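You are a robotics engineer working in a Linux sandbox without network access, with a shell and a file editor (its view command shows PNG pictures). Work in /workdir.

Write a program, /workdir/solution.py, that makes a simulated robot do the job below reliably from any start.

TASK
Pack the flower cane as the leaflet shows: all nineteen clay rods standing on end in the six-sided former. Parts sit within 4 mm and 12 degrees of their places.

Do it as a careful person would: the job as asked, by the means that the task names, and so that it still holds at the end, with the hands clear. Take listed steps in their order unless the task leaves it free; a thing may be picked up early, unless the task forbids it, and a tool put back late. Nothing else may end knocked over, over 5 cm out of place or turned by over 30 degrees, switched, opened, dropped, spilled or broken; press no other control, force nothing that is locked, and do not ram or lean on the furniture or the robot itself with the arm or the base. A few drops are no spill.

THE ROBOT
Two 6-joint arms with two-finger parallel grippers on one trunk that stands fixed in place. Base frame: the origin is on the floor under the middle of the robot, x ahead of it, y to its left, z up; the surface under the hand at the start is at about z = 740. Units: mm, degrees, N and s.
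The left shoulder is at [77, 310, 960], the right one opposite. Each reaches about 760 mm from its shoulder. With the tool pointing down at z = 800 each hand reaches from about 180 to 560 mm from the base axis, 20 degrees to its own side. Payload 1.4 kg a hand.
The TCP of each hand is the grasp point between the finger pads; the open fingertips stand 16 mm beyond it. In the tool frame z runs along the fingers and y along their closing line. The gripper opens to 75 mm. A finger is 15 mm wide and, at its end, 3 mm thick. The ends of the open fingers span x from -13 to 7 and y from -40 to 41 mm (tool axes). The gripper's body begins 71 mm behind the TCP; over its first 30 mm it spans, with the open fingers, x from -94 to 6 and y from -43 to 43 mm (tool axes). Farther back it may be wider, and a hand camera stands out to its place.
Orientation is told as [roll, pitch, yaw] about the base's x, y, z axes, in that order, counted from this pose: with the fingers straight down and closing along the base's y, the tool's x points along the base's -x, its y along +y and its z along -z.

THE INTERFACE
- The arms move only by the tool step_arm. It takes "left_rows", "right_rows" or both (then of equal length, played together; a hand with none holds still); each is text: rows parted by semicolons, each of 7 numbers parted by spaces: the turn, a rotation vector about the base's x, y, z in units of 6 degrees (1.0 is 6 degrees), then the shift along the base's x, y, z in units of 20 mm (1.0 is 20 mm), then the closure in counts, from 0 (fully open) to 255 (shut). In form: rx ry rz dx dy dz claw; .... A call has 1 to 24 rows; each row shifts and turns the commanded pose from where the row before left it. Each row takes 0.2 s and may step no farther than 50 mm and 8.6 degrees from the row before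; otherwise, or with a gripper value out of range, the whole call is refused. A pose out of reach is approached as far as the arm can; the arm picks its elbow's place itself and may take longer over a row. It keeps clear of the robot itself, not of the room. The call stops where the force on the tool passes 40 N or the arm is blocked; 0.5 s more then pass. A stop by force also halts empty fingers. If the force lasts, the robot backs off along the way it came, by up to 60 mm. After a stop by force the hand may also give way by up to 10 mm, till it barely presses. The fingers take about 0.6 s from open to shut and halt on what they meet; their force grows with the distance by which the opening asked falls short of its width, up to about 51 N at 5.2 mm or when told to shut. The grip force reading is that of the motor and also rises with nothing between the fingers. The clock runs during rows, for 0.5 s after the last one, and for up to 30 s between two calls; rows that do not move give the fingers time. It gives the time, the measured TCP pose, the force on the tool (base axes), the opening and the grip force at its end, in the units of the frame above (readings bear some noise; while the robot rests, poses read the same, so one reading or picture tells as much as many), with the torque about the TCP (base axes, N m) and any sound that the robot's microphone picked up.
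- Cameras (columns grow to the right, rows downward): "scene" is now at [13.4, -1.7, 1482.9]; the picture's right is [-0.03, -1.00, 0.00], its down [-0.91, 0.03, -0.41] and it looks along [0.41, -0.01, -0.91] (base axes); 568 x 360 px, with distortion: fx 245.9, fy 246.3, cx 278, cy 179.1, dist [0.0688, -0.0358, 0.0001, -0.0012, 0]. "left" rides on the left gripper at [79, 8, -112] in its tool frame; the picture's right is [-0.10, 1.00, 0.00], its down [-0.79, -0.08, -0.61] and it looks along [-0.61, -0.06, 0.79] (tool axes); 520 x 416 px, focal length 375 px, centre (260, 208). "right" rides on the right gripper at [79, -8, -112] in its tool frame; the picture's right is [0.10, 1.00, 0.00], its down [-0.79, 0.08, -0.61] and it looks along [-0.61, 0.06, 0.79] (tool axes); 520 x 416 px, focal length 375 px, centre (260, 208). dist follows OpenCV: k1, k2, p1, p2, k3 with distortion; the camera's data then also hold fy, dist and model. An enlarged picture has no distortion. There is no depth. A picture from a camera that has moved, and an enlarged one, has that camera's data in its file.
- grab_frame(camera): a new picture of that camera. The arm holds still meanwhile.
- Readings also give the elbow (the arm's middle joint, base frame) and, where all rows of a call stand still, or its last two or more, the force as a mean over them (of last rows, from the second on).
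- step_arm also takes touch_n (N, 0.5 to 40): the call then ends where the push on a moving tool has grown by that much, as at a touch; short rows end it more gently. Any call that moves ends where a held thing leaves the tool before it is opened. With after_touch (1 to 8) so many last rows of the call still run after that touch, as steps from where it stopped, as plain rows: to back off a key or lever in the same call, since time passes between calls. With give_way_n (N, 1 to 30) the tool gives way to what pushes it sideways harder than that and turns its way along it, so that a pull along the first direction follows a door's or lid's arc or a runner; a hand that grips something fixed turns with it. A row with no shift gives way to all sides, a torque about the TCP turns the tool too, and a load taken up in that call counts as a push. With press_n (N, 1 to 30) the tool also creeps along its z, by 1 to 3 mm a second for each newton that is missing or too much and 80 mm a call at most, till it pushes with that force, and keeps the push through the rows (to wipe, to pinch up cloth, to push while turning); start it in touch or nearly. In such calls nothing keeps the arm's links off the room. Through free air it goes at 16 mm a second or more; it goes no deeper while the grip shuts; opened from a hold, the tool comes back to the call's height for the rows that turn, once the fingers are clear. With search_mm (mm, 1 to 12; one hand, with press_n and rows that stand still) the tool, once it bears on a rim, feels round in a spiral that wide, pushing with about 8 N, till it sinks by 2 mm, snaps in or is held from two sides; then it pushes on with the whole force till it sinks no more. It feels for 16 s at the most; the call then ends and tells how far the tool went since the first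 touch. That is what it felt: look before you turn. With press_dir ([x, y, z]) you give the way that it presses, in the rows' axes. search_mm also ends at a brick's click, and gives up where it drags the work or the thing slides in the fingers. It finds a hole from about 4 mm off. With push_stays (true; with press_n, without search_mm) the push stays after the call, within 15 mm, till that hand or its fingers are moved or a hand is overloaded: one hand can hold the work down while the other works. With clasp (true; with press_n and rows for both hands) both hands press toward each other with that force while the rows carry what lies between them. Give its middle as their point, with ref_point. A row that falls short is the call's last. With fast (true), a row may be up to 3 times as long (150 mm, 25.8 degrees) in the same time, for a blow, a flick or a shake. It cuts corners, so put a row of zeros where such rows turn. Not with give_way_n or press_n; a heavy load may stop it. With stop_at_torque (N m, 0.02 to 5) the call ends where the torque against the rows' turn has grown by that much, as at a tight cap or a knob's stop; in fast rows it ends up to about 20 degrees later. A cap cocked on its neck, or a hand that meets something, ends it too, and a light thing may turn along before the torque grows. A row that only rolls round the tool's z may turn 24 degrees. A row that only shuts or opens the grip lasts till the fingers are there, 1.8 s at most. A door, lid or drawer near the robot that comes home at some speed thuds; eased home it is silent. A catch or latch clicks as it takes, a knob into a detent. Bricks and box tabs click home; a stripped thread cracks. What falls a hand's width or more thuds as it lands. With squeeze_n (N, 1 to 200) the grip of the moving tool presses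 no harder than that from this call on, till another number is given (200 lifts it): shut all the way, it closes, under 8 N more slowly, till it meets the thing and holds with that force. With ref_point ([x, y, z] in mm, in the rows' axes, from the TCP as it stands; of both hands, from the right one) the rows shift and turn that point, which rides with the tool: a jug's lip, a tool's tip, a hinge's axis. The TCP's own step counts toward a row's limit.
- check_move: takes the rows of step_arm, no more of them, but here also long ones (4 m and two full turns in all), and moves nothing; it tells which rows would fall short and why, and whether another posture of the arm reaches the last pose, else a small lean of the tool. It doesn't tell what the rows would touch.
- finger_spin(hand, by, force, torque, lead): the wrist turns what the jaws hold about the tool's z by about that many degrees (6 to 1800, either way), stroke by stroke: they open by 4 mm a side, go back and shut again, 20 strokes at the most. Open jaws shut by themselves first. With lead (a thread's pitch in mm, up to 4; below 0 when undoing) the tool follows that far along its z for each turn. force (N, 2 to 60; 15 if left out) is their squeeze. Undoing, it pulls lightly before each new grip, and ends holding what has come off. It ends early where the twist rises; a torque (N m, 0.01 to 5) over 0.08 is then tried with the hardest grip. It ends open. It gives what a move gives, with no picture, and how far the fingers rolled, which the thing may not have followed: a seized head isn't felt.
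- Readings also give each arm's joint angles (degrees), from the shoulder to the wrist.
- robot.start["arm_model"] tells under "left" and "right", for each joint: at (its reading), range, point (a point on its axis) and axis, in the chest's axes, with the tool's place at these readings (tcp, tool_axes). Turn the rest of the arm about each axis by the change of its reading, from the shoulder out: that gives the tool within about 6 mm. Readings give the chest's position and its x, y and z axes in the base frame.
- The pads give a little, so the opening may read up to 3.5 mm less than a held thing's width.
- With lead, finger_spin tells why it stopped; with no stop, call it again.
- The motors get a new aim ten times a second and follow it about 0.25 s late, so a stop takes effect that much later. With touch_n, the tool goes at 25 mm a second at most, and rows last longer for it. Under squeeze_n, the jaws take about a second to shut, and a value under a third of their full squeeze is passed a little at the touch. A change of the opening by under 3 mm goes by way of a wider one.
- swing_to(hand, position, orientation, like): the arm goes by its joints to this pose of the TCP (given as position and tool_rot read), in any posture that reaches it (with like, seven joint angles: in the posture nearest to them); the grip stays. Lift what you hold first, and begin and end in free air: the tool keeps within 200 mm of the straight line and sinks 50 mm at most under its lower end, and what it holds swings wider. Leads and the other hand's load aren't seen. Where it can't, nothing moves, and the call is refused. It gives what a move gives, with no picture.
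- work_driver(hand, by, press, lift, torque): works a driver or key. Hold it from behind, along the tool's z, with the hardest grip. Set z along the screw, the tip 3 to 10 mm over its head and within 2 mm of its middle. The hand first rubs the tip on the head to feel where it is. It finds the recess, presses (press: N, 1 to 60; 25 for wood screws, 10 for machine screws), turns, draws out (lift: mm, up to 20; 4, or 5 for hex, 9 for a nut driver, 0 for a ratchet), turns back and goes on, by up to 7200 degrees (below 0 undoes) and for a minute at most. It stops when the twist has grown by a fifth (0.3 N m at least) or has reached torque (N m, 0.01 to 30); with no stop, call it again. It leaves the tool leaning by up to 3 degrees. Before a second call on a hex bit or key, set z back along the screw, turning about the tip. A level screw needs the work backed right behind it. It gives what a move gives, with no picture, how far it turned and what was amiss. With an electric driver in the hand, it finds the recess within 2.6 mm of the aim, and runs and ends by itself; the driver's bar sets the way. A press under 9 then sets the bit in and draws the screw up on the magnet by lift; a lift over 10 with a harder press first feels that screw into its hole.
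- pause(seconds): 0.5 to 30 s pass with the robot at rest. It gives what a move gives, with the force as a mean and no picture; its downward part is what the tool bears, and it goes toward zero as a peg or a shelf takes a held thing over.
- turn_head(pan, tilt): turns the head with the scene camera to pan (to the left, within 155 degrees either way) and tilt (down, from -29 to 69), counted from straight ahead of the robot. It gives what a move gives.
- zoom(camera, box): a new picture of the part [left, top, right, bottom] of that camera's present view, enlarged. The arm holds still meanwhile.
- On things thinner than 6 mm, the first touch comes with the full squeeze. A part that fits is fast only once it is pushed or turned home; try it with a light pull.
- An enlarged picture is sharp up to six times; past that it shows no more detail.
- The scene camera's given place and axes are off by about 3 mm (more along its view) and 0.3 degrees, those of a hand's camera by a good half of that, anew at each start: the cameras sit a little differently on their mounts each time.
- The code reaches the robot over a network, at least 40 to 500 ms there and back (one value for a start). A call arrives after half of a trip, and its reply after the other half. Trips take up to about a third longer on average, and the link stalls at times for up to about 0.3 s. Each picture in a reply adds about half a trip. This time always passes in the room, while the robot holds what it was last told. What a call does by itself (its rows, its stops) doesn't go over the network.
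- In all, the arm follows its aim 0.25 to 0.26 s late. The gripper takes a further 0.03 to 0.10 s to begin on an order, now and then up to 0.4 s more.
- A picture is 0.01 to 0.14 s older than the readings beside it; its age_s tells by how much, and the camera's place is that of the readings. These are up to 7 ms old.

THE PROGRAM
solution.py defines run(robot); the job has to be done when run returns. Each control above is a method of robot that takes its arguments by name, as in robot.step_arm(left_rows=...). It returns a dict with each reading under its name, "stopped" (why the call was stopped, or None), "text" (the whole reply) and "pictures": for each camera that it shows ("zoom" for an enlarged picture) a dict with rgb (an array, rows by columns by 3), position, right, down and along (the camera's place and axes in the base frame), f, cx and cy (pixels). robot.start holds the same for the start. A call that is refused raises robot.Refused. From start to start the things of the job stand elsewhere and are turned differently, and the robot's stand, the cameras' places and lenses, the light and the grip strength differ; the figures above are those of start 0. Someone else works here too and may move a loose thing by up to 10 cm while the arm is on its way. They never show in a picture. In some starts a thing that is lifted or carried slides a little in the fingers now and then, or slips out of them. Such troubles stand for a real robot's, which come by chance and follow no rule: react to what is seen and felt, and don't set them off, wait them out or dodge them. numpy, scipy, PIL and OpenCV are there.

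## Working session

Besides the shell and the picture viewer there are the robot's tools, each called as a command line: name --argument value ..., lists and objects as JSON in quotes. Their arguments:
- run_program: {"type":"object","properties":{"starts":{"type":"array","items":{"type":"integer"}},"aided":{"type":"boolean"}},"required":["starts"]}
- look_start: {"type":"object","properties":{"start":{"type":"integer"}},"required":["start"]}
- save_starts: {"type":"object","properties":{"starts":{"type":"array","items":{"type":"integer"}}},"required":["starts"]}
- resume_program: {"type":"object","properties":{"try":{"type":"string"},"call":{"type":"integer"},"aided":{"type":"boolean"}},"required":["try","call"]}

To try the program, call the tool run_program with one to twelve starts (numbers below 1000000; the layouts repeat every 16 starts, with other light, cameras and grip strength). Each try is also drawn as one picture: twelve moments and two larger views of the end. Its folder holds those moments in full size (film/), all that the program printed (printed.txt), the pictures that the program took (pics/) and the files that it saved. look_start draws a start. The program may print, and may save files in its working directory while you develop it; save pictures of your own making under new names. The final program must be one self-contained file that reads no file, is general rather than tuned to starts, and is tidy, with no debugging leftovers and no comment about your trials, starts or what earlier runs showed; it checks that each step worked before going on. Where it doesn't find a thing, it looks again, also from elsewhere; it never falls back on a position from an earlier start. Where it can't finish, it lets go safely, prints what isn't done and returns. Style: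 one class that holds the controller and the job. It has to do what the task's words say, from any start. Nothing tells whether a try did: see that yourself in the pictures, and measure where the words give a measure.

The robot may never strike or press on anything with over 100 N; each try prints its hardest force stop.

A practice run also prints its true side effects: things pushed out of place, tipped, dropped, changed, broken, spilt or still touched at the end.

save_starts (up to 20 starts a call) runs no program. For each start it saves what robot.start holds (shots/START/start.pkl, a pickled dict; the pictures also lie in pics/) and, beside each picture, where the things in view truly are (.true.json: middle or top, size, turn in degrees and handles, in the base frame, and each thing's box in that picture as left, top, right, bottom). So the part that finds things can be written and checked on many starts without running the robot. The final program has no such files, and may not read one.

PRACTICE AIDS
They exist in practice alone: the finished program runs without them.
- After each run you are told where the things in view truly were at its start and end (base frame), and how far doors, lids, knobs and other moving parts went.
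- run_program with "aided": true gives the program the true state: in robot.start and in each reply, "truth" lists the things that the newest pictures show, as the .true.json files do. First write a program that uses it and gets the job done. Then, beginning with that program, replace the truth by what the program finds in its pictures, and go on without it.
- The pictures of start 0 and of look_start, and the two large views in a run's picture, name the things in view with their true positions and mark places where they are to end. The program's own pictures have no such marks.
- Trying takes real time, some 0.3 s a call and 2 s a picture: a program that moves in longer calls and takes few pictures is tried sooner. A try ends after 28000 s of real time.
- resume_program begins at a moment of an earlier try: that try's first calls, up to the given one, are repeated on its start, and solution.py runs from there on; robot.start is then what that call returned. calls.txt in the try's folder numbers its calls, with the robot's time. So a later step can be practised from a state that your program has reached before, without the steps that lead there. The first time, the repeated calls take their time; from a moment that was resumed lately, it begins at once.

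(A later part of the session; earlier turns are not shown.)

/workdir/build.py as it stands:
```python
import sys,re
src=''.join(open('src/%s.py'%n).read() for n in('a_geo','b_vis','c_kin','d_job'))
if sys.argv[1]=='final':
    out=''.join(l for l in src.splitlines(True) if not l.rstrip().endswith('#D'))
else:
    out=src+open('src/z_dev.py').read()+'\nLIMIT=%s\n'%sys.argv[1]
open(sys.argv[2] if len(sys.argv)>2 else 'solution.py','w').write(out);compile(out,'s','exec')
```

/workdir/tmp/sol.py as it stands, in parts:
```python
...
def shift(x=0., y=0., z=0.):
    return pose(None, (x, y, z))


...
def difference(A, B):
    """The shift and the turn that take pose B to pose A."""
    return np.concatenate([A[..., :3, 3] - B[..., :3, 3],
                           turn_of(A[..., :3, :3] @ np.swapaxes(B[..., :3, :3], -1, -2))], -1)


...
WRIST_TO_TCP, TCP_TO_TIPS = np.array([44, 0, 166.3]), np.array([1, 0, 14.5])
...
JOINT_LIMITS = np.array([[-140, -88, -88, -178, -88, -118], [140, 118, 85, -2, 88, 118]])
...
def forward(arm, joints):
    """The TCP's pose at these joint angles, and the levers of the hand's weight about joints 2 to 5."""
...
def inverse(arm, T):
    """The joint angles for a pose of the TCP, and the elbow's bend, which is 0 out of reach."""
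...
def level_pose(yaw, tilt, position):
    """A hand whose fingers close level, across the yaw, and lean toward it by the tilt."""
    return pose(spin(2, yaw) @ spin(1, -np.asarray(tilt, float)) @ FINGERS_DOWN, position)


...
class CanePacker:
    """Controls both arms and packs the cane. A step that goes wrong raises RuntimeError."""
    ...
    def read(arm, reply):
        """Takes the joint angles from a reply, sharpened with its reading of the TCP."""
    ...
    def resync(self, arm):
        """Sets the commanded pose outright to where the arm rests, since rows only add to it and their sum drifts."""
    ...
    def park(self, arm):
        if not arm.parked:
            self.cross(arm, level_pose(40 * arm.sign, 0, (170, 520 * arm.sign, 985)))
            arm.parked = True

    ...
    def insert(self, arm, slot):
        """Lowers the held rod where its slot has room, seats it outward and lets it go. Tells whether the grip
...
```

```bash
cd /workdir && sed -n 401,780p src/d_job.py
```

```text
        guesses = [T] if rod.sure else rest_poses(rod.kind, *T[:2, 3], ground, not stands(T))
        fit = self.fit_resting(view, rod.kind, guesses, reach, self.solids_near(T, rod))
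        if not fit:
            raise RuntimeError(f"the {rod.kind} rod isn't where it was")
        self.log("  rod", round(reach), difference(fit.pose, T))  #D
        rod.pose = fit.pose
        if not rod.sure:
            rod.pose = self.learn(arm, view, fit.pose, pose(fit.pose[:3, :3], T[:3, 3]), firmness([3, 3, 3], 50))
        rod.sure = True

    def sight_held(self, arm, firm):
        """Measures how the rod sits in the fingers. Tells whether it was made out."""
        rod, hand = arm.held, hand_pose(arm)
        body, T = RODS[rod.kind], hand @ rod.pose
        view, others = self.look(arm, carry(T, 1.35 * body.corners)), self.solids_near(T)
        axes = both(hand[:3, :3])
        prior = axes @ firmness([4, 1, 4], [1.5, 8, 2.5 if firm else 6]) @ axes.T
        fits = [] if firm else [track(view, body, T, prior, (12, 8, 5, 3, 2), others)]
        for swings, twists in (((0,), (0,)), (range(-40, 41, 8), range(-30, 31, 15))):
            if any(fit.support > .7 for fit in fits):
                break
            guesses = [hand @ pose(spin(1, a)) @ rod.pose @ pose(spin(2, b)) for a in swings for b in twists]
            for _, _, guess in match_outlines(view, clay_patch(view, rod.kind), rod.kind, guesses, 9)[:4]:
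                fits.append(track(view, body, guess, prior, (12, 8, 5, 3, 2), others, pose(guess[:3, :3], T[:3, 3])))
        fit = max(fits, key=lambda f: f.support)
        self.log("  held", len(fits), round(fit.support, 2), fit.count, difference(invert(hand) @ fit.pose, rod.pose), "gap", arm.gap)  #D
        self.draw(view, body, fit.pose, others)  #D
        if fit.support > .45:
            rod.pose = invert(hand) @ fit.pose
        return fit.support > .45

    def check_held(self, arm, view):
        """Measures the held rod anew if a picture doesn't show it where it sat."""
        rod = arm.held
        if arm.gap < rod.width - 8:
            raise RuntimeError(f"the {rod.kind} rod has slipped out")
        T = hand_pose(arm) @ rod.pose
        fit = track(view, RODS[rod.kind], T, firmness(1.5, 2), (5, 3, 2), self.solids_near(T))
        step = np.linalg.norm(np.subtract(*(shows(view, carry(P, RODS[rod.kind].corners)) for P in (fit.pose, T))), axis=1).max()
        self.log("  still held", round(fit.support, 2), fit.count, round(step, 1), difference(fit.pose, T))  #D
        if fit.support < .45 or step > 2.5:
            self.sight_held(arm, False)

    def sight_all(self, arm):
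        """Fixes the poses of the hand and of the rod that it holds over the former."""
        view = self.look(arm)
        self.check_held(arm, view)
        block(view, carry(invert(arm.camera) @ arm.held.pose, RODS[arm.held.kind].corners))
        if not self.sight_former(arm, view):
            raise RuntimeError("the former can't be made out")

    # ------------------------------------------------------------ planning

    def open_slots(self):
        """The slots that may be filled next. Petals go round the ring, so that only the last is tight."""
        empty = [slot for slot in self.slots if not slot.rod]
        empty = [slot for slot in empty if slot.kind == empty[0].kind]
        placed = [slot.place for slot in self.slots if slot.rod and slot.kind == "petal"]
        if empty and empty[0].kind == "petal" and placed:
            return [slot for slot in empty if any(apart(slot.place, other) < 25 for other in placed)]
        return empty

    def grip_costs(self, arm, poses, widths, play, without, ground, costs):
        """Adds the cost of tight room to the costs of hand poses."""
        costs = costs.copy()
        points = self.obstacles(without)
        for width in np.unique(widths.round()):
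            k = np.flatnonzero(np.isfinite(costs) & (widths.round() == width))
            if len(k):
                near = points[np.linalg.norm(points[:, None, :2] - poses[k, :2, 3], axis=2).min(1) < 260]
                room = np.minimum(*(clearance(hand_solids(arm, gap), poses[k], near, ground) for gap in (width, width + play)))
                costs[k] += np.where(room > 1, (np.maximum(5 - room, 0) / 3) ** 2, np.inf)
        return costs

    def pick_costs(self, arm, rod, grips):
        poses = rod.pose @ grips.poses
        costs = np.maximum(strain(arm, poses), strain(arm, raised(poses, 45))) + grips.costs + .5 * lean_cost(poses)
        ground = carry(rod.pose, RODS[rod.kind].corners)[:, 2].min()
        return self.grip_costs(arm, poses, grips.widths, JAW_PLAY, rod, ground, costs)

    def slot_costs(self, arm, slot, grips):
        """For each grip: the cost of filling the slot with it, the rod's pose there, and how far it falls. Only
        fillers leave the fingers room to go down. The others slide the last way between their neighbours, which
        should keep them from tipping along the pads."""
        turns = np.arange(0, 360, 15) if slot.kind == "centre" else np.zeros(1)
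        places = self.former @ slot.place @ pose(spin(2, turns))
        poses = places[:, None] @ grips.poses
        costs = np.maximum(strain(arm, raised(poses, 5)), strain(arm, raised(poses, 50))) + lean_cost(poses)
        best, each = costs.argmin(0), np.arange(len(grips.poses))
        poses, costs, drops = poses[best, each], costs[best, each] + grips.costs, np.ones(len(best))
        if slot.kind != "filler":
            drops = grip_depths(grips) + 1.8
            others = [(s.kind, s.place) for s in self.slots if s.rod]
            along = 3 * unit(np.cross(grips.poses[:, :3, 1], UP))[:, :2]
            costs += 9 * (np.maximum(*(room_around(slot.kind, slot.place, others, a) for a in (along, -along))) > -.3)
        poses[:, 2, 3] += drops + 2
        return self.grip_costs(arm, poses, grips.widths, RELEASE_PLAY, None, FLOOR_Z, costs), places[best], drops

    def stages(self, rod, slot):
        """Frames on the table at which a rod can be put down on the way to its slot, and the ways it can rest
        in them, each with the cost of what is then left to do. A lying rod may be laid where it is easier to
        stand up."""
        others = [other.pose for other in self.loose if other is not rod]
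        spots = [s for s in self.spots if all(np.linalg.norm(s[:2] - T[:2, 3]) > 65 for T in others)]
        frames = np.array([pose(spin(2, yaw), s) for s in spots for yaw in range(0, 360, 30)]).reshape(-1, 4, 4)
        upright = shift(z=HALF)
        grips = grips_on(Record(kind=rod.kind, pose=upright))
        left = 30 + np.abs(frames[:, 1, 3] - self.former[1, 3]) / 20
        for arm in self.arms:
            costs = self.slot_costs(arm, slot, grips)[0]
            k = np.argsort(costs)[:40]
            poses = frames[:, None] @ upright @ grips.poses[k]
            left = np.minimum(left, (strain(arm, poses) + .5 * lean_cost(poses) + costs[k]).min(1))
        rests = [(upright, left), (upright @ END_OVER_END, left)]
        if not stands(rod.pose) and spots:
            side = min(RODS[rod.kind].rests, key=lambda a: rod.pose[2, :3] @ spin(2, a)[:, 0])
            more = np.full(len(frames), np.inf)
            for arm, yaw in itertools.product(self.arms, (0, 180)):
                poses = frames @ level_pose(yaw, 42, (0, 0, 6))
                costs = strain(arm, poses)
                costs[np.argsort(costs)[120:]] = np.inf
                more = np.minimum(more, self.grip_costs(arm, poses, np.full(len(poses), 30), JAW_PLAY, rod, TABLE_Z, costs))
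            rests.append((resting(rod.kind, side, 0, 0, 0, 0), more + left.min() + 2 * STAGING_COST))
        return frames, rests

    def best_staging(self, arm, rod, grips, costs, frames, rests):
        """The cheapest way to put a rod down: its cost, the grip's index, and the rod's poses when it is let go
        and at rest. The hand can hardly turn a lying rod quite upright, so that it may be let go leaning a little."""
        options = [(np.inf, None, None, None)]
        low_parts = np.vstack([corners for corners, extra in hand_solids(arm, 30) if extra == 5])
        for (rest, left), lean in itertools.product(rests, (0, -4, 4, -8, 8)):
            if lean and (stands(rod.pose) or not stands(rest)):
                continue
            hands = rest @ grips.poses @ pose(spin(1, lean))
            usable = (carry(hands, low_parts)[..., 2].min(1) > 13) & (hands[:, 2, 2] < -.5) & (np.abs(hands[:, 2, 1]) < .3)
            k = np.argsort(np.where(usable, costs, np.inf))[:80]
            k = k[usable[k] & np.isfinite(costs[k])]
            if len(k) and len(frames):
                poses = frames[:, None] @ hands[k]
                total = (strain(arm, poses) + .3 * lean_cost(poses) + costs[k] + left[:, None] + (lean / 6) ** 2
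                         + apart(frames, rod.pose)[:, None] / 400 + STAGING_COST)
                i, j = np.unravel_index(np.argsort(total, axis=None)[:150], total.shape)
                total = self.grip_costs(arm, poses[i, j], grips.widths[k[j]], JAW_PLAY, rod, TABLE_Z, total[i, j])
                i, j = i[total.argmin()], j[total.argmin()]
                options.append((total.min(), k[j], poses[i, j] @ invert(grips.poses[k[j]]), frames[i] @ rest))
        return min(options, key=lambda option: option[0])

    def plan(self, slot, rods, hand=None):
        """The cheapest way to bring one of the rods nearer to the slot. Grips near the given hand pose come first."""
        plans, picks = [], []
        upright = grips_on(Record(kind=slot.kind, pose=np.eye(4)))
        for arm in self.arms:
            there = self.slot_costs(arm, slot, upright)[0]
            for rod in rods:
                grips = grips_on(rod)
                costs = self.pick_costs(arm, rod, grips) + .5 * arm.parked
                if hand is not None:
                    costs += np.minimum(np.linalg.norm(difference(rod.pose @ grips.poses, hand)[:, 3:], axis=1) / 12, 2.5) + 2 * arm.parked
                picks.append((arm, rod, grips, costs))
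                if stands(rod.pose):
                    k = (costs + there).argmin()
                    plans.append(Record(cost=costs[k] + there[k], arm=arm, rod=rod, grip=grips.poses[k], width=grips.widths[k], direct=True))
        if min((p.cost for p in plans), default=np.inf) > STAGING_COST + 1.5:
            for arm, rod, grips, costs in sorted(picks, key=lambda p: p[3].min())[:3]:
                cost, k, _, _ = self.best_staging(arm, rod, grips, costs, *self.stages(rod, slot))
                if np.isfinite(cost):
                    plans.append(Record(cost=cost, arm=arm, rod=rod, grip=grips.poses[k], width=grips.widths[k], direct=False))
        best = min(plans, key=lambda p: p.cost, default=None)
        if best is None or not np.isfinite(best.cost):
            raise RuntimeError(f"no {slot.kind} rod can be taken")
        self.log("plan", slot.kind, round(heading(slot.place)), best.arm.side, best.rod.pose[:3, 3], "cost %.1f width %.1f" % (best.cost, best.width), best.direct, "tilt %.0f" % np.degrees(np.arcsin(-(best.rod.pose @ best.grip)[2, 0])))  #D
        return best

    def next_slot(self):
        """The hardest of the open slots, since each rod that is placed leaves less room."""
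        slots = self.open_slots()
        grips = grips_on(Record(kind=slots[0].kind, pose=np.eye(4)))
        return max(slots, key=lambda slot: min(self.slot_costs(arm, slot, grips)[0].min() for arm in self.arms))

    def way_in(self, slot, place):
        """Where the rod goes down with the most room, how much room that is, and where it is then pushed to."""
        back = invert(self.former)
        others = [(s.kind, back @ s.rod.pose) for s in self.slots if s.rod and apart(s.rod.pose, place) < 60]
        offsets = np.stack(np.meshgrid(np.arange(-7, 3.1, .2), np.arange(-5, 5.1, .2)), -1).reshape(-1, 2)
        room = room_around(slot.kind, back @ place, others, offsets)
        k = (np.minimum(room, 2.4) - .12 * np.linalg.norm(offsets, axis=1)).argmax()
        seat = offsets[k] if slot.kind == "centre" else (SEATING[slot.kind][0], offsets[k, 1] * (room[k] < 1.2))
        return place @ shift(*offsets[k]), room[k], place @ shift(*seat)

    # ------------------------------------------------------------ handling

    def take(self, slot, plan):
        """Looks at the planned rod from above and picks it up. Gives the arm that holds it."""
        rod = plan.rod
        for _ in range(5):
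            arm = plan.arm
            goal = rod.pose @ plan.grip
            top = carry(rod.pose, RODS[rod.kind].corners)[:, 2].max()
            above = max(top, TILE_Z + 2 * HALF - 12) - carry(goal, FINGER[0])[:, 2].min()
            hover = raised(goal, above + 10 + 2 * math.sqrt(doubt(arm, goal)[2, 2]))
            self.travel(arm, hover, plan.width + JAW_PLAY)
            self.sight_rod(arm, rod)
            plan = self.plan(slot, [rod], hand_pose(arm))
            goal = rod.pose @ plan.grip
            step = difference(goal, hand_pose(arm))
            if plan.arm is arm and np.linalg.norm(step[:2]) < 12 and np.linalg.norm(step[3:]) < 14 and arm.gap > plan.width + 10:
                break
        else:
            raise RuntimeError(f"the {rod.kind} rod can't be approached")
        level = pose(spin(2, math.degrees(math.atan2(-goal[0, 1], goal[1, 1]))), goal[:3, 3])
        self.resync(arm)
        self.settle(arm, make_aim(raised(goal, above + 5), raised(level, above + 5), 2.5, 1.5, 4, 1.5, 2, 1.5), 3)
        self.settle(arm, make_aim(goal, level, 1.6, 1.3, 1.1, 1.2, 2, 1.5), 4, stands(rod.pose))
        seat = invert(hand_pose(arm)) @ rod.pose
        self.jaws(arm, 0)
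        self.log("  grip", arm.gap, round(plan.width, 1))  #D
        if not plan.width - 6 < arm.gap < plan.width + 4:
            raise RuntimeError(f"the fingers didn't close on the {rod.kind} rod")
        self.loose = [other for other in self.loose if other is not rod]
        planned = invert(plan.grip)
        planned[[0, 2], 3] = seat[[0, 2], 3]
        arm.held = Record(kind=rod.kind, pose=planned, width=plan.width, source=rod)
        self.reach(arm, raised(goal, 20), raised(goal, 45), stride=15)
        if not self.sight_held(arm, True):
            raise RuntimeError(f"the {rod.kind} rod can't be made out in the fingers")
        return arm, plan.direct

    def let_go(self, arm, play):
        """Opens the fingers and lifts them clear."""
        hand, width = hand_pose(arm), arm.held.width
        self.jaws(arm, width + play)
        arm.held = None
        self.reach(arm, raised(hand, 14), raised(hand, 32), stride=12)

    @staticmethod
    def held_grip(arm):
        return Record(poses=invert(arm.held.pose)[None], widths=np.array([arm.held.width]), costs=np.zeros(1))

    def set_down(self, arm, slot):
        """Puts the held rod on the table, turned so that it can be taken on toward its slot."""
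        rod = arm.held.source
        cost, _, place, rest = self.best_staging(arm, rod, self.held_grip(arm), np.zeros(1), *self.stages(rod, slot))
        if not np.isfinite(cost):
            raise RuntimeError(f"there is nowhere to put the {rod.kind} rod down")
        self.log("set down", place[:3, 3], round(cost, 1), "stands", stands(rest), "lean", np.linalg.norm(difference(place, rest)[3:]))  #D
        place = raised(place, TABLE_Z - carry(place, RODS[rod.kind].corners)[:, 2].min())
        self.travel(arm, raised(place, 45) @ invert(arm.held.pose))
        self.check_held(arm, self.look(arm))
        self.settle(arm, make_aim(raised(place, 8) @ invert(arm.held.pose), raised(place, 8), 4, 4, 4, 1.5, 1.5, 2), 3)
        self.reach(arm, raised(place, -2.5) @ invert(arm.held.pose), stride=4, free=False)
        rod.pose, rod.sure = rest @ END_OVER_END if rest[2, 2] < -.9 else rest, False
        self.loose.append(rod)
        self.let_go(arm, JAW_PLAY)
        return rod

    def steer(self, arm, place, frame, bounds, tries, free=True):
        """Brings the held rod to a pose over the former, with a look before and after each correction."""
        for turn in range(tries + 1):
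            self.sight_all(arm)
            aim = make_aim(place @ invert(arm.held.pose), frame, *np.multiply(bounds, 1 + .1 * turn))
            self.log("  steer", turn, self.miss(arm, aim) * aim.bounds)  #D
            if turn == tries or np.abs(self.miss(arm, aim)).max() <= 1:
                return
            self.settle(arm, aim, 3, free)

    def enter(self, arm, entry, room):
        """Lowers the held rod past its neighbours' tops. Tells whether it went in; if not, it is lifted off them."""
        def frame(place):
            return pose(spin(2, arm.reading[0]), place[:3, 3] - HALF * UP)

        over, inside = raised(entry, 2 * HALF + 5), raised(entry, 2 * HALF - 7)
        side = float(np.clip(.5 * room, .45, 1.1))
        self.steer(arm, over, frame(over), (3, side, 3, .9, 2, 1.2), 4)
        self.glide(arm, make_aim(inside @ invert(arm.held.pose), frame(inside), .6, 1, 1.5, 2, 1, 2), room > 1.8)
        self.sight_all(arm)
        left = difference(hand_pose(arm) @ arm.held.pose, inside)
        self.log("  entered", left)  #D
        if left[2] > 3.6:
            self.reach(arm, raised(hand_pose(arm), 9), stride=6)
        return left[2] <= 3.6

    def insert(self, arm, slot):
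        """Lowers the held rod where its slot has room, seats it outward and lets it go. Tells whether the grip
        allowed that."""
        self.resync(arm)
        for attempt in range(14):
            grip = self.held_grip(arm)
            cost, place, drop = (value[0] for value in self.slot_costs(arm, slot, grip))
            if not (np.isfinite(cost) and 3.5 < grip_depths(grip)[0] < (17 if slot.kind == "filler" else 12)):
                return False
            entry, room, seat = self.way_in(slot, place)
            self.log("insert cost %.1f drop %.1f room %.1f" % (cost, drop, room), (invert(place) @ entry)[:2, 3], (invert(place) @ seat)[:2, 3])  #D
            if not attempt:
                self.travel(arm, raised(entry, 2 * HALF + 12) @ invert(arm.held.pose))
            if self.enter(arm, entry, room):
                break
        else:
            raise RuntimeError(f"the {slot.kind} rod doesn't go in")
        drop = self.slot_costs(arm, slot, self.held_grip(arm))[2][0]
        low, seat = raised(entry, drop + 5), raised(seat, drop)
        self.glide(arm, make_aim(low @ invert(arm.held.pose), low, 1, 1, 1.5, 1.5, 1.5, 1.5), room > 1.8)
        bounds = (*SEATING[slot.kind][1:], 1.4, 1.5, 1.5, 1.5)
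        self.glide(arm, make_aim(seat @ invert(arm.held.pose), seat, *bounds), False)
        self.steer(arm, seat, seat, bounds, 5, False)
        T = hand_pose(arm) @ arm.held.pose
        self.log("  release", difference(invert(place) @ T, np.eye(4)), "depth", grip_depths(self.held_grip(arm)))  #D
        self.truth(slot, "held")  #D
        slot.rod = Record(kind=slot.kind, pose=pose(spin(2, heading(T)), (*T[:2, 3], FLOOR_Z + HALF)), sure=False)
        self.let_go(arm, RELEASE_PLAY)
        self.inspect(arm, slot)
        return True

    def inspect(self, arm, slot):
        """Measures the rods in the former."""
        view = self.look(arm, carry(self.former, prism(regular(50, 6), 15, 2 * HALF)))
        rod, slot.rod = slot.rod, None
        self.loose.append(rod)
        self.sight_former(arm, view)
        self.loose.pop()
        slot.rod = rod
        for s in self.slots:
            if s.rod:
                starts = [s.rod.pose] + [raised(s.rod.pose @ shift(x), z) for x, z in ((-2.5, 0), (0, 4), (0, 8)) if s is slot]
                others = self.solids_near(s.rod.pose, s.rod)
                fits = [track(view, RODS[s.kind], T, firmness([1.5, 1.5, 1.5], [1, 1, 4]), (8, 5, 3, 2), others) for T in starts]
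                fit = max(fits, key=lambda f: f.support)
                if s is slot: self.draw(view, RODS[s.kind], fit.pose, others)  #D
                if s is slot or np.abs(difference(fit.pose, s.rod.pose)[:2]).max() > .7 or (fit.count and fit.support < .4): self.log("  placed" if s is slot else "   other", s.kind, round(heading(s.place)), np.array([f.support for f in fits]), fit.count, difference(invert(self.former @ s.place) @ fit.pose, np.eye(4)))  #D
                if fit.support > .4 and fit.count > 25:
                    s.rod.pose = pose(spin(2, heading(fit.pose)), (*fit.pose[:2, 3], FLOOR_Z + HALF))
        self.truth(slot, "placed")  #D

    def fill(self, slot):
        """Brings a rod to the slot, by way of the table where one grip won't do."""
        rods = [rod for rod in self.loose if rod.kind == slot.kind]
        for _ in range(5):
            arm, direct = self.take(slot, self.plan(slot, rods))
            if direct and self.insert(arm, slot):
                return
            rods = [self.set_down(arm, slot)]
        raise RuntimeError(f"the {slot.kind} rod can't be brought to its place")

    def free_hands(self):
        """Brings the hands back empty into free air after a step that went wrong."""
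        for arm in self.arms:
            if arm.held and arm.gap < arm.held.width - 8:
                arm.held = None
            if not arm.held and not arm.parked and arm.claw == 255 and arm.gap > 3:
                self.jaws(arm, arm.gap + JAW_PLAY)
            if not arm.parked:
                self.reach(arm, raised(hand_pose(arm), 30), stride=10)
            if arm.held:
                self.set_down(arm, next(slot for slot in self.slots if slot.kind == arm.held.kind and not slot.rod))

    def run(self):
        for arm in self.arms:
            self.resync(arm)
        for _ in range(5):
            try:
                self.free_hands()
                self.survey()
                for arm in self.arms:
                    if not arm.calibrated:
                        self.calibrate(arm)
                while self.open_slots():
                    self.fill(self.next_slot())
                break
            except (RuntimeError, self.robot.Refused) as trouble:
                self.log("TROUBLE", trouble)  #D
        for arm in self.arms:
            self.park(arm)


def run(robot):
    CanePacker(robot).run()
```

```bash
cd /workdir && sed -n 58,104p src/b_vis.py; cat tmp/ed.py; tail -n 60 runs/020_start171/printed.txt | cut -c1-260
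```

```text
        p = p * (1 + r * (k1 + r * (k2 + r * k3))) + np.concatenate(
            [2 * p1 * x * y + p2 * (r + 2 * x * x), p1 * (r + 2 * y * y) + 2 * p2 * x * y], -1)
    return p * view.focal + view.centre


def shows(view, points):
    """Where points of the base frame show."""
    return pixels(view, carry(invert(view.pose), np.asarray(points, float)))


def ray(view, pixel):
    """The direction (camera frame) in which a pixel looks."""
    direction = np.r_[(pixel - view.centre) / view.focal, 1]
    for _ in range(6):
        direction[:2] += (pixel - pixels(view, direction)) / view.focal
    return unit(direction)


def on_level(view, pixel, z):
    direction = view.pose[:3, :3] @ ray(view, pixel)
    return view.pose[:3, 3] + direction * (z - view.pose[2, 3]) / min(direction[2], -.05)


def within(view, spots, margin=0):
    return ((spots >= margin) & (spots <= view.size - 1 - margin)).all(-1)


def sample(image, spots, border=cv2.BORDER_REPLICATE):
    spots = spots.astype(np.float32)
    return cv2.remap(image, spots[..., 0], spots[..., 1], cv2.INTER_LINEAR, borderMode=border)


def paint(canvas, spots, value=1):
    hull = cv2.convexHull(np.int32(np.clip(spots, -2000, 2000) * 16))
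    return cv2.fillConvexPoly(canvas, hull, value, shift=4)


def block(view, corners):
    """Notes a convex solid (camera frame) that hides what lies behind it."""
    view.blockers.append(faces(corners))
    paint(view.covered, pixels(view, corners))


def hidden(planes, eye, points, margin):
    a = planes[:, :3] @ eye + planes[:, 3] - margin
    b = points @ planes[:, :3].T + planes[:, 3] - margin
    t = a / np.where(a == b, 1e-9, a - b)
def sub(path, old, new, count=1):
    s=open(path).read()
    assert s.count(old)>=1, old
    open(path,'w').write(s.replace(old,new,count))
def between(path, a, b, new):
    s=open(path).read(); i=s.index(a); j=s.index(b,i) if b else len(s)
    open(path,'w').write(s[:i]+new+s[j:])
K='src/c_kin.py'; J='src/d_job.py'; G='src/a_geo.py'; V='src/b_vis.py'
350 734   travel 1 14.0 [30. 30.]
360 743 survey [ 466.83 -153.86] 0.03 10 23 [('centre', array([482.53, 233.98, 749.66]))]
360 743 plan leaf 120 right [249.62 120.07 757.  ] cost 0.7 width 26.6 True tilt 5
360 743   travel 1 2.4 [30.  18.4]
363 756   fits leaf [(np.float64(0.89), np.float64(0.9), np.float64(1.89), -120)]
363 756   rod 14 [0.1  2.11 5.09 0.   0.   0.2 ]
363 756 plan leaf 120 right [249.65 121.56 760.98] cost 0.5 width 26.7 True tilt 5
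365 758     glide [ 1.6   0.07  1.15 -1.42 -0.7   0.45] [-0.58  1.17 -2.34  2.08  1.42 -0.64] miss [10.91  1.61 -5.31 -0.37  0.9   2.26]
366 761     glide [ 1.74 -0.02  1.4  -1.55 -0.94  0.53] [-0.03  1.26 -2.34  1.98  0.02 -1.18] miss [10.47 -2.91  7.6  -2.24  1.27  2.6 ]
367 764     glide [ 1.88 -2.01  2.06 -2.   -1.62  0.72] [-0. -0. -0. -0.  0.  0.] miss [ 9.96 -1.78  4.48 -1.59  0.98  2.34]
368 765     glide [ 1.68 -0.25  2.59 -3.7  -1.22  0.66] [-0.03  1.22 -2.31  1.99  0.02 -1.18] miss [10.8  -1.72 -8.83 -1.61  1.09  2.45]
369 768     glide [ 1.83 -0.23  2.64 -3.78 -1.33  0.63] [-0.03  1.22 -2.31  1.99  0.02 -1.18] miss [12.82 -3.76 -7.77 -2.14  0.69  2.89]
370 772     glide [ 1.92 -0.46  2.77 -4.23 -1.03  0.96] [-0.01  1.11 -2.1   1.99  0.03  0.01] miss [ 14.23  -4.11 -10.08  -1.78   0.52   2.83]
371 775     glide [ 1.99  0.24  1.98 -3.83 -0.79  0.84] [-0.58  1.12 -2.28  2.06  1.43 -0.64] miss [14.13 -4.49 -9.09 -1.7   0.33  2.84]
373 780   grip 0.0 26.7
373 780 TROUBLE the fingers didn't close on the leaf rod
374 782   travel 1 14.0 [30. 30.]
375 788 STOP None [ 1.73 -6.54  9.71 -3.42 -2.73  1.11] [3.2, -2.7, 1.4] ce: 5.0
right_joint angles: [-27.9, 21.4, 0.0, 77.5, 81.9, 87.3, -37.2]
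right_elbow: [162.9, -354.1, 1206.1]
right joints allow a turn about the tool's z of: [160.0, -80.0]
chest position: [0.0, -0.1, 959.8]
chest axes: [[1.0, 0.0, 0.0], [0.0, 1.0, 0.0], [0.0, 0.0, 1.0]]
head pan, tilt: [-0.1, 57.0]
376 789 TROUBLE the right arm stopped: it fell short
377 792   travel 1 14.0 [30. 30.]
386 796 survey [ 466.83 -153.86] 0.03 10 23 [('centre', array([482.49, 233.99, 749.66]))]
386 796 plan leaf 120 right [249.78 120.17 757.  ] cost 0.7 width 26.6 True tilt 5
386 796   travel 1 2.4 [30.  18.4]
389 808   fits leaf [(np.float64(0.91), np.float64(0.91), np.float64(1.91), -120)]
389 808   rod 14 [0.12 1.69 5.42 0.   0.   0.02]
389 808 plan leaf 120 right [249.83 121.39 761.25] cost 0.5 width 26.7 True tilt 5
389 808   travel 1 1.1 [10.32 12.82]
391 811   fits leaf [(np.float64(0.89), np.float64(0.84), np.float64(1.89), -120)]
391 811   rod 13 [-2.25  0.23 -0.1  -0.   -0.    0.2 ]
391 811 plan leaf 120 right [247.59 121.62 761.15] cost 0.5 width 26.7 True tilt 5
391 811   travel 2 2.0 [11.06 12.83]
393 814   fits leaf [(np.float64(0.86), np.float64(0.86), np.float64(1.86), -120)]
393 814   rod 13 [-0.2   0.67  0.66 -0.    0.    0.13]
393 814 plan leaf 120 right [247.38 122.29 761.81] cost 0.5 width 26.7 True tilt 5
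393 814   travel 1 2.0 [18.83 12.83]
395 816   fits leaf [(np.float64(0.83), np.float64(0.86), np.float64(1.83), -120)]
395 816   rod 13 [ 0.69 -0.23  0.03  0.    0.    0.1 ]
395 816 plan leaf 120 right [248.08 122.06 761.84] cost 0.6 width 26.7 True tilt 5
395 816   travel 2 2.0 [10.55 12.83]
397 819   fits leaf [(np.float64(0.79), np.float64(0.87), np.float64(1.79), -120)]
397 819   rod 13 [ 1.12  0.31  0.74  0.    0.   -0.66]
397 819 plan leaf 120 right [249.19 122.37 762.58] cost 0.6 width 26.7 True tilt 5
397 819 TROUBLE the leaf rod can't be approached
398 822   travel 1 14.0 [30. 30.]
399 828 STOP None [ 2.66 -9.17 11.63 -3.5  -2.75 -0.52] [3.5, -1.3, 2.3] 
right_joint angles: [-28.4, 23.4, 0.0, 77.2, 81.1, 87.6, -39.6]
right_elbow: [170.0, -359.1, 1202.1]
right joints allow a turn about the tool's z of: [160.0, -80.0]
chest position: [0.0, -0.1, 959.8]
chest axes: [[1.0, -0.0001, 0.0], [0.0001, 1.0, 0.0], [0.0, 0.0, 1.0]]
head pan, tilt: [-0.1, 57.0]
400 828 TROUBLE the right arm stopped: it fell short
400 828   travel 1 14.0 [30. 30.]
wall 895 cpu 39
```

```bash
cd /workdir && grep -n -E "plan|TROUBLE|STOP|set down|grip |survey|release" runs/020_start171/printed.txt | cut -c1-200 | head -100; ls runs/020_start171 | head; ls runs/020_start171/pics | tail -5
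```

```text
3:15 19 survey [ 466.83 -153.86] 0.03 19 26 [('centre', array([482.74, 233.98, 749.66]))]
23:37 78 plan filler -30 right [ 429.25 -398.69  763.  ] cost 0.0 width 14.4 True tilt 10
27:39 84 plan filler -30 right [ 427.82 -400.15  761.74] cost 0.1 width 14.4 True tilt 10
30:44 95   grip 14.3 14.4
57:61 129   release [-0.16 -0.46  0.1  -0.34 -0.03 -0.13] depth [10.95]
60:65 135 plan filler 90 right [ 436.27 -286.04  763.  ] cost 4.8 width 14.4 False tilt -0
64:68 142 plan filler 90 right [ 434.43 -285.32  762.  ] cost 5.2 width 14.4 False tilt 0
67:73 153   grip 14.3 14.4
69:75 156 set down [ 330. -280.  757.] 4.8 stands True lean 0.0
73:82 174 plan filler 90 right [ 330. -280.  757.] cost 0.0 width 14.4 True tilt 5
77:85 183 plan filler 90 right [ 329.41 -280.2   756.99] cost 0.0 width 14.4 True tilt 5
80:90 194   grip 14.3 14.4
100:102 216   release [0.49 0.61 0.05 0.31 0.09 0.04] depth [10.6]
103:106 221 plan filler 30 right [ 433.08 -341.57  763.  ] cost 0.0 width 14.4 True tilt -0
107:108 227 plan filler 30 right [ 431.51 -343.08  761.77] cost 0.2 width 14.4 True tilt 0
110:113 237   grip 13.9 14.4
131:127 265   release [-0.34  0.61  0.09 -0.08  0.13  0.06] depth [11.18]
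134:131 271 plan filler -150 right [ 512.62 -346.36  763.  ] cost 0.0 width 14.4 True tilt 10
138:134 279 plan filler -150 right [ 512.08 -347.01  761.58] cost 0.6 width 14.4 True tilt 10
141:139 290   grip 14.3 14.4
165:153 315   release [-0.57  0.3   1.51 -0.07 -0.2   0.19] depth [11.84]
168:157 321 plan filler -90 right [ 508.29 -401.97  763.  ] cost 0.0 width 14.4 True tilt 10
172:159 326 plan filler -90 right [ 508.47 -403.48  762.04] cost 0.2 width 14.4 True tilt 10
175:164 338   grip 13.9 14.4
197:178 365   release [ 0.07 -0.06  1.14 -0.09 -0.01 -0.07] depth [11.58]
200:182 371 plan filler 150 right [ 515.42 -288.7   763.  ] cost 5.0 width 14.4 False tilt 10
204:184 375 plan filler 150 right [ 514.84 -288.97  761.71] cost 5.4 width 14.4 False tilt 10
207:189 386   grip 14.3 14.4
209:191 390 set down [ 330. -280.  757.] 5.0 stands True lean 0.0
213:198 408 plan filler 150 right [ 330. -280.  757.] cost 0.0 width 14.4 True tilt -0
217:201 417 plan filler 150 right [ 329.34 -281.02  756.12] cost 0.0 width 14.4 True tilt 0
221:207 431   grip 14.3 14.4
250:225 466   release [-0.35 -0.14  1.78 -0.35 -0.52 -1.12] depth [10.66]
253:229 472 plan leaf 60 right [ 315.82 -461.17  757.  ] cost 5.2 width 26.6 False tilt -0
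257:231 479 plan leaf 60 right [ 314.63 -462.59  756.23] cost 5.6 width 26.7 False tilt 0
260:236 490   grip 26.4 26.7
262:238 493 set down [ 330. -280.  757.] 5.2 stands True lean 0.0
266:246 512 plan leaf 60 right [ 330. -280.  757.] cost 0.3 width 26.6 True tilt 10
270:249 522 plan leaf 60 right [ 329.35 -279.1   755.66] cost 0.3 width 26.7 True tilt 10
273:254 532   grip 26.4 26.7
293:267 557   release [-0.16  0.68  9.63  0.27 -0.01 -0.02] depth [8.88]
296:271 562 plan leaf -60 right [ 426.11 -457.73  763.  ] cost 0.2 width 26.6 True tilt 5
300:273 569 plan leaf -60 right [ 426.12 -458.96  761.5 ] cost 0.4 width 26.7 True tilt 5
304:279 582   grip 26.0 26.7
324:291 604   release [ 0.61 -0.27 12.7  -0.18 -0.05  0.26] depth [10.62]
328:295 609 plan leaf 0 right [ 500.87 -461.51  763.  ] cost 0.3 width 26.6 True tilt 10
332:297 616 plan leaf 0 right [ 501.53 -461.67  761.42] cost 0.6 width 26.6 True tilt 10
335:302 626   grip 26.4 26.6
356:316 654   release [-0.29  0.39 10.37 -0.25 -0.03  0.09] depth [9.22]
360:320 660 plan leaf 120 left [340.17 169.85 763.  ] cost 5.4 width 26.6 False tilt -0
365:324 674 plan leaf 120 left [340.4  170.69 762.1 ] cost 5.4 width 26.7 False tilt 0
369:330 689   grip 26.4 26.7
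371:332 692 set down [250. 120. 757.] 4.9 stands True lean 0.0
375:339 708 plan leaf 120 right [250. 120. 757.] cost 0.7 width 26.6 True tilt 5
380:343 722 plan leaf 120 right [248.65 122.49 761.11] cost 0.4 width 26.7 True tilt 5
384:348 730 STOP None [ 2.17  6.22 -6.23 -0.59  1.88  1.47] [-1.6, -1.1, 0.2] hed as far as the arm can: row 5 (row 5: the arm would meet the robot's body; short by 5.0 mm and 1.0 degrees)
389:349 731 TROUBLE the right arm stopped: it fell short
391:360 743 survey [ 466.83 -153.86] 0.03 10 23 [('centre', array([482.53, 233.98, 749.66]))]
392:360 743 plan leaf 120 right [249.62 120.07 757.  ] cost 0.7 width 26.6 True tilt 5
396:363 756 plan leaf 120 right [249.65 121.56 760.98] cost 0.5 width 26.7 True tilt 5
404:373 780   grip 0.0 26.7
405:373 780 TROUBLE the fingers didn't close on the leaf rod
407:375 788 STOP None [ 1.73 -6.54  9.71 -3.42 -2.73  1.11] [3.2, -2.7, 1.4] ce: 5.0
414:376 789 TROUBLE the right arm stopped: it fell short
416:386 796 survey [ 466.83 -153.86] 0.03 10 23 [('centre', array([482.49, 233.99, 749.66]))]
417:386 796 plan leaf 120 right [249.78 120.17 757.  ] cost 0.7 width 26.6 True tilt 5
421:389 808 plan leaf 120 right [249.83 121.39 761.25] cost 0.5 width 26.7 True tilt 5
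425:391 811 plan leaf 120 right [247.59 121.62 761.15] cost 0.5 width 26.7 True tilt 5
429:393 814 plan leaf 120 right [247.38 122.29 761.81] cost 0.5 width 26.7 True tilt 5
433:395 816 plan leaf 120 right [248.08 122.06 761.84] cost 0.6 width 26.7 True tilt 5
437:397 819 plan leaf 120 right [249.19 122.37 762.58] cost 0.6 width 26.7 True tilt 5
438:397 819 TROUBLE the leaf rod can't be approached
440:399 828 STOP None [ 2.66 -9.17 11.63 -3.5  -2.75 -0.52] [3.5, -1.3, 2.3] 
447:400 828 TROUBLE the right arm stopped: it fell short
calls.txt
dbg
dbg_0018_1.jpg
dbg_0020_2.jpg
dbg_0022_3.jpg
dbg_0025_4.jpg
dbg_0030_5.jpg
dbg_0032_6.jpg
dbg_0034_7.jpg
dbg_0037_8.jpg
441_right.png
443_right.json
443_right.png
445_right.json
445_right.png
```

```bash
cd /workdir && python build.py 19 tmp/sol.py && cat > tmp/probe_tail.py <<'EOF'

def run(robot):
    import pickle
    job = CanePacker(robot); out = []
    for arm in job.arms:
        job.log = lambda *a: None; job.moves = []
        job.resync(arm); job.park(arm)
    for arm in job.arms[::-1]:
        T0 = forward(arm, arm.command)[0]
        ys = (-120, -40, 40, 120, 200, 280) if arm.sign < 0 else (40, 200)
        for y, z, yaw, tilt in itertools.product(ys, (762, 830), (-110, -75, -40, 0, 40, 75, 110), (-20, 5, 40)):
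            y = -arm.sign * y
            bearing = math.degrees(math.atan2(y - arm.shoulder[1], 280 - arm.shoulder[0]))
            xs = np.linspace(420, 156, 23)
            poses = level_pose(np.full(23, bearing + yaw), tilt, np.c_[xs, np.full(23, y), np.full(23, z)]) @ shift(*-TCP_TO_TIPS)
            mid = forward(arm, (arm.command + inverse(arm, poses[0])[0]) / 2)[0]
            tools = np.vstack([T0[None], mid[None], poses])
            steps = difference(tools[1:], tools[:-1])
            rows = ";".join(" ".join(f"{v:.5f}" for v in (*step[3:] / 6, *step[:3] / 20)) + " 100" for step in steps)
            try:
                r = robot.check_move(**{arm.side + "_rows": rows}); text = r["text"]
            except robot.Refused as e:
                text = 'REFUSED ' + str(e)
            out.append((arm.side, y, z, yaw, tilt, poses, text))
    pickle.dump(out, open('probe.pkl', 'wb'))
    print(len(out), out[40][-1][:600])
EOF
cp solution.py tmp/solution_020.py
python - <<'EOF'
src=''.join(open('/workdir/src/%s.py'%n).read() for n in('a_geo','b_vis','c_kin','d_job'))
open('/workdir/solution.py','w').write(src+open('/workdir/tmp/probe_tail.py').read())
EOF
```

```text
(no output)
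```

run_program --starts '[171]' --aided true

```text
start 171: the program ran to its end; ended at 40 s after 341 calls; force stops 0; side effects: none; picture: runs/021_start171/film.png
truly, at the start (base frame, mm): petal rod middle [328.0, 1.0, 763.0], turned -102.0 degrees; petal rod middle [331.0, 58.0, 763.0], turned -105.0 degrees; petal rod middle [335.0, 115.0, 763.0], turned -104.0 degrees; petal rod middle [403.0, -4.0, 763.0], turned -84.0 degrees; petal rod middle [406.0, 53.0, 763.0], turned -101.0 degrees; petal rod middle [410.0, 110.0, 763.0], turned -97.0 degrees; leaf rod middle [339.0, 173.0, 763.0], turned -105.0 degrees; leaf rod middle [414.0, 169.0, 763.0], turned -96.0 degrees; leaf rod middle [343.0, 232.0, 763.0], turned -105.0 degrees; leaf rod middle [424.0, -453.0, 763.0], turned -83.0 degrees; leaf rod middle [499.0, -457.0, 763.0], turned -94.0 degrees; leaf rod middle [314.0, -456.0, 757.0], turned -67.0 degrees; filler rod middle [433.0, -280.0, 763.0], turned -105.0 degrees; filler rod middle [430.0, -337.0, 763.0], turned -88.0 degrees; filler rod middle [427.0, -394.0, 763.0], turned -100.0 degrees; filler rod middle [513.0, -284.0, 763.0], turned -96.0 degrees
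truly, at the end (base frame, mm): petal rod middle [328.0, 1.0, 763.0], turned -102.0 degrees; petal rod middle [331.0, 58.0, 763.0], turned -105.0 degrees; petal rod middle [335.0, 115.0, 763.0], turned -104.0 degrees; petal rod middle [403.0, -4.0, 763.0], turned -84.0 degrees; petal rod middle [406.0, 53.0, 763.0], turned -101.0 degrees; petal rod middle [410.0, 110.0, 763.0], turned -97.0 degrees; leaf rod middle [339.0, 173.0, 763.0], turned -105.0 degrees; leaf rod middle [414.0, 169.0, 763.0], turned -96.0 degrees; leaf rod middle [343.0, 232.0, 763.0], turned -105.0 degrees; leaf rod middle [424.0, -453.0, 763.0], turned -83.0 degrees; leaf rod middle [499.0, -457.0, 763.0], turned -94.0 degrees; leaf rod middle [314.0, -456.0, 757.0], turned -67.0 degrees; filler rod middle [433.0, -280.0, 763.0], turned -105.0 degrees; filler rod middle [430.0, -337.0, 763.0], turned -88.0 degrees; filler rod middle [427.0, -394.0, 763.0], turned -100.0 degrees; filler rod middle [513.0, -284.0, 763.0], turned -96.0 degrees
336 right hand would fall short: row 2, 20, 21, 22, 23, 24 (row 2: joint 6 at its end (1 is at the shoulder); short by 3.0 mm and 2.0 degrees; no clear posture reaches the last pose from here)
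```

```bash
cd /workdir && cp tmp/solution_020.py solution.py && cat > tmp/t_probe.py <<'EOF'
import pickle,re,sys,collections
sys.path.insert(0,'tmp')
from sol import *
out=pickle.load(open('runs/021_start171/probe.pkl','rb'))
c=collections.Counter()
for side,y,z,yaw,tilt,poses,text in out:
    m=re.search(r'\(row (\d+): ([^;]*)',text)
    c[m.group(2) if m else text[:50]]+=1
print(c)
for side,y,z,yaw,tilt,poses,text in out:
    if side!='right' or z!=762: continue
    m=re.search(r'short: row ([\d, ]+)',text)
    rows=[int(x) for x in m.group(1).replace(',',' ').split()] if m else []
    arm=Record(shoulder=np.array([60.,-300,960]))
    q,b=inverse(arm,poses)
    ok=(q>JOINT_LIMITS[0]).all(1)&(q<JOINT_LIMITS[1]).all(1)&(b>5)
    s=''.join(('#' if ok[i] else 'x') if i+2 in rows else ('.' if ok[i] else '?') for i in range(23))
    m=re.search(r'\(row (\d+): ([^;]*)',text)
    if tilt!=-20 or yaw==0: print(y,z,yaw,tilt,s,m.group(2)[-22:] if m else '')
EOF
python tmp/t_probe.py
```

```text
Counter({'joint 4 at its end (1 is at the shoulder)': 149, "the arm would meet the robot's body": 137, "the arm can't take that pose from this posture": 25, 'joint 6 at its end (1 is at the shoulder)': 15, 'the arm is stretched': 7, 'joint 4, 6 at its end (1 is at the shoulder)': 2, 'every row is in reach': 1})
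-120 762 -110 5 .................###xxx  meet the robot's body
-120 762 -110 40 ....?xxxxxxxxxxxxxxxxxx (1 is at the shoulder)
-120 762 -75 5 ..................#####  meet the robot's body
-120 762 -75 40 ..........##########xxx  meet the robot's body
-120 762 -40 5 .....................##  meet the robot's body
-120 762 -40 40 ........###############  meet the robot's body
-120 762 0 -20 ?...................###  meet the robot's body
-120 762 0 5 ..................#####  meet the robot's body
-120 762 0 40 ...........########xxxx  meet the robot's body
-120 762 40 5 .................######  meet the robot's body
-120 762 40 40 ................#####xx  meet the robot's body
-120 762 75 5 ..............#########  meet the robot's body
-120 762 75 40 .................######  meet the robot's body
-120 762 110 5 x?...........########## (1 is at the shoulder)
-120 762 110 40 xxxxxxxxxxxxxxxxxxxxx## (1 is at the shoulder)
-40 762 -110 5 .................##xxxx  meet the robot's body
-40 762 -110 40 ......xxxxxxxxxxxxxxxxx (1 is at the shoulder)
-40 762 -75 5 ...................####  meet the robot's body
-40 762 -75 40 .........##############  meet the robot's body
-40 762 -40 5 ....................###  meet the robot's body
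-40 762 -40 40 ........###############  meet the robot's body
-40 762 0 -20 xxxxx..............#### (1 is at the shoulder)
-40 762 0 5 .................######  meet the robot's body
-40 762 0 40 .............##########  meet the robot's body
-40 762 40 5 .................######  meet the robot's body
-40 762 40 40 .................######  meet the robot's body
-40 762 75 5 ..............#########  meet the robot's body
-40 762 75 40 .................######  meet the robot's body
-40 762 110 5 xx?..........########## (1 is at the shoulder)
-40 762 110 40 xxxxxxxxxxxxxxxxxxx#### (1 is at the shoulder)
40 762 -110 5 .................###xxx  meet the robot's body
40 762 -110 40 ......?xxxxxxxxxxxxxxxx (1 is at the shoulder)
40 762 -75 5 ....................###  meet the robot's body
40 762 -75 40 ........###############  meet the robot's body
40 762 -40 5 ....................###  meet the robot's body
40 762 -40 40 .........##############  meet the robot's body
40 762 0 -20 xxxxxxxxxxxxx.....##### (1 is at the shoulder)
40 762 0 5 .................######  meet the robot's body
40 762 0 40 ..............#########  meet the robot's body
40 762 40 5 ................#######  meet the robot's body
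40 762 40 40 .................######  meet the robot's body
40 762 75 5 .............##########  meet the robot's body
40 762 75 40 .................######  meet the robot's body
40 762 110 5 xx?...........######### (1 is at the shoulder)
40 762 110 40 xxxxxxxxxxxxxxxxxx.#### (1 is at the shoulder)
120 762 -110 5 xx?...............##xxx pose from this posture
120 762 -110 40 xxxxxxxxxxxxxxxxxxxxxxx (1 is at the shoulder)
120 762 -75 5 xxxx?...............### pose from this posture
120 762 -75 40 ........###############  meet the robot's body
120 762 -40 5 xxxxx?.............#### pose from this posture
120 762 -40 40 .........##############  meet the robot's body
120 762 0 -20 xxxxxxxxxxxxxxxxxxxxxxx (1 is at the shoulder)
120 762 0 5 xxxxxx...........###### pose from this posture
120 762 0 40 ...............########  meet the robot's body
120 762 40 5 xxxxx..........######## pose from this posture
120 762 40 40 .................######  meet the robot's body
120 762 75 5 xxx?.........########## pose from this posture
120 762 75 40 xxx...............##### (1 is at the shoulder)
120 762 110 5 xx?...........######### (1 is at the shoulder)
120 762 110 40 xxxxxxxxxxxxxxxxx?..### (1 is at the shoulder)
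200 762 -110 5 xxxxxxxxxxxxx.....###xx (1 is at the shoulder)
200 762 -110 40 xxxxxxxxxxxxxxxxxxxxxxx (1 is at the shoulder)
200 762 -75 5 xxxxxxxxxxxxxxx?...#### (1 is at the shoulder)
200 762 -75 40 xxxxxxx?############### pose from this posture
200 762 -40 5 xxxxxxxxxxxxxxxxxx?#### (1 is at the shoulder)
200 762 -40 40 ..........#############  meet the robot's body
200 762 0 -20 xxxxxxxxxxxxxxxxxxxxxxx (1 is at the shoulder)
200 762 0 5 xxxxxxxxxxxxxxxxxxxxxx# pose from this posture
200 762 0 40 ................#######  meet the robot's body
200 762 40 5 xxxxxxxxxxxxxxxxxxxxx## (1 is at the shoulder)
200 762 40 40 x................###### the arm is stretched
200 762 75 5 xxxxxxxxxxxxxxxxxx##### (1 is at the shoulder)
200 762 75 40 xxxxxxxxxx?.......##### (1 is at the shoulder)
200 762 110 5 xxxxxxxxxxxxx?######### (1 is at the shoulder)
200 762 110 40 xxxxxxxxxxxxxxxxxxxxxxx (1 is at the shoulder)
280 762 -110 5 xxxxxxxxxxxxxxxxxxxxxxx (1 is at the shoulder)
280 762 -110 40 xxxxxxxxxxxxxxxxxxxxxxx (1 is at the shoulder)
280 762 -75 5 xxxxxxxxxxxxxxxxxxxxxxx (1 is at the shoulder)
280 762 -75 40 xxxxxxxxxxxxxxxxxxxxxxx pose from this posture
280 762 -40 5 xxxxxxxxxxxxxxxxxxxxxxx (1 is at the shoulder)
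280 762 -40 40 xxxxxxx?..############# the arm is stretched
280 762 0 -20 xxxxxxxxxxxxxxxxxxxxxxx (1 is at the shoulder)
280 762 0 5 xxxxxxxxxxxxxxxxxxxxxxx (1 is at the shoulder)
280 762 0 40 xxx?............####### the arm is stretched
280 762 40 5 xxxxxxxxxxxxxxxxxxxxxxx (1 is at the shoulder)
280 762 40 40 xxxxxxxxxx.......###### the arm is stretched
280 762 75 5 xxxxxxxxxxxxxxxxxxxxxxx (1 is at the shoulder)
280 762 75 40 xxxxxxxxxxxxxxxxxxxxxxx (1 is at the shoulder)
280 762 110 5 xxxxxxxxxxxxxxxxxxxxxxx (1 is at the shoulder)
280 762 110 40 xxxxxxxxxxxxxxxxxxxxxxx (1 is at the shoulder)
```

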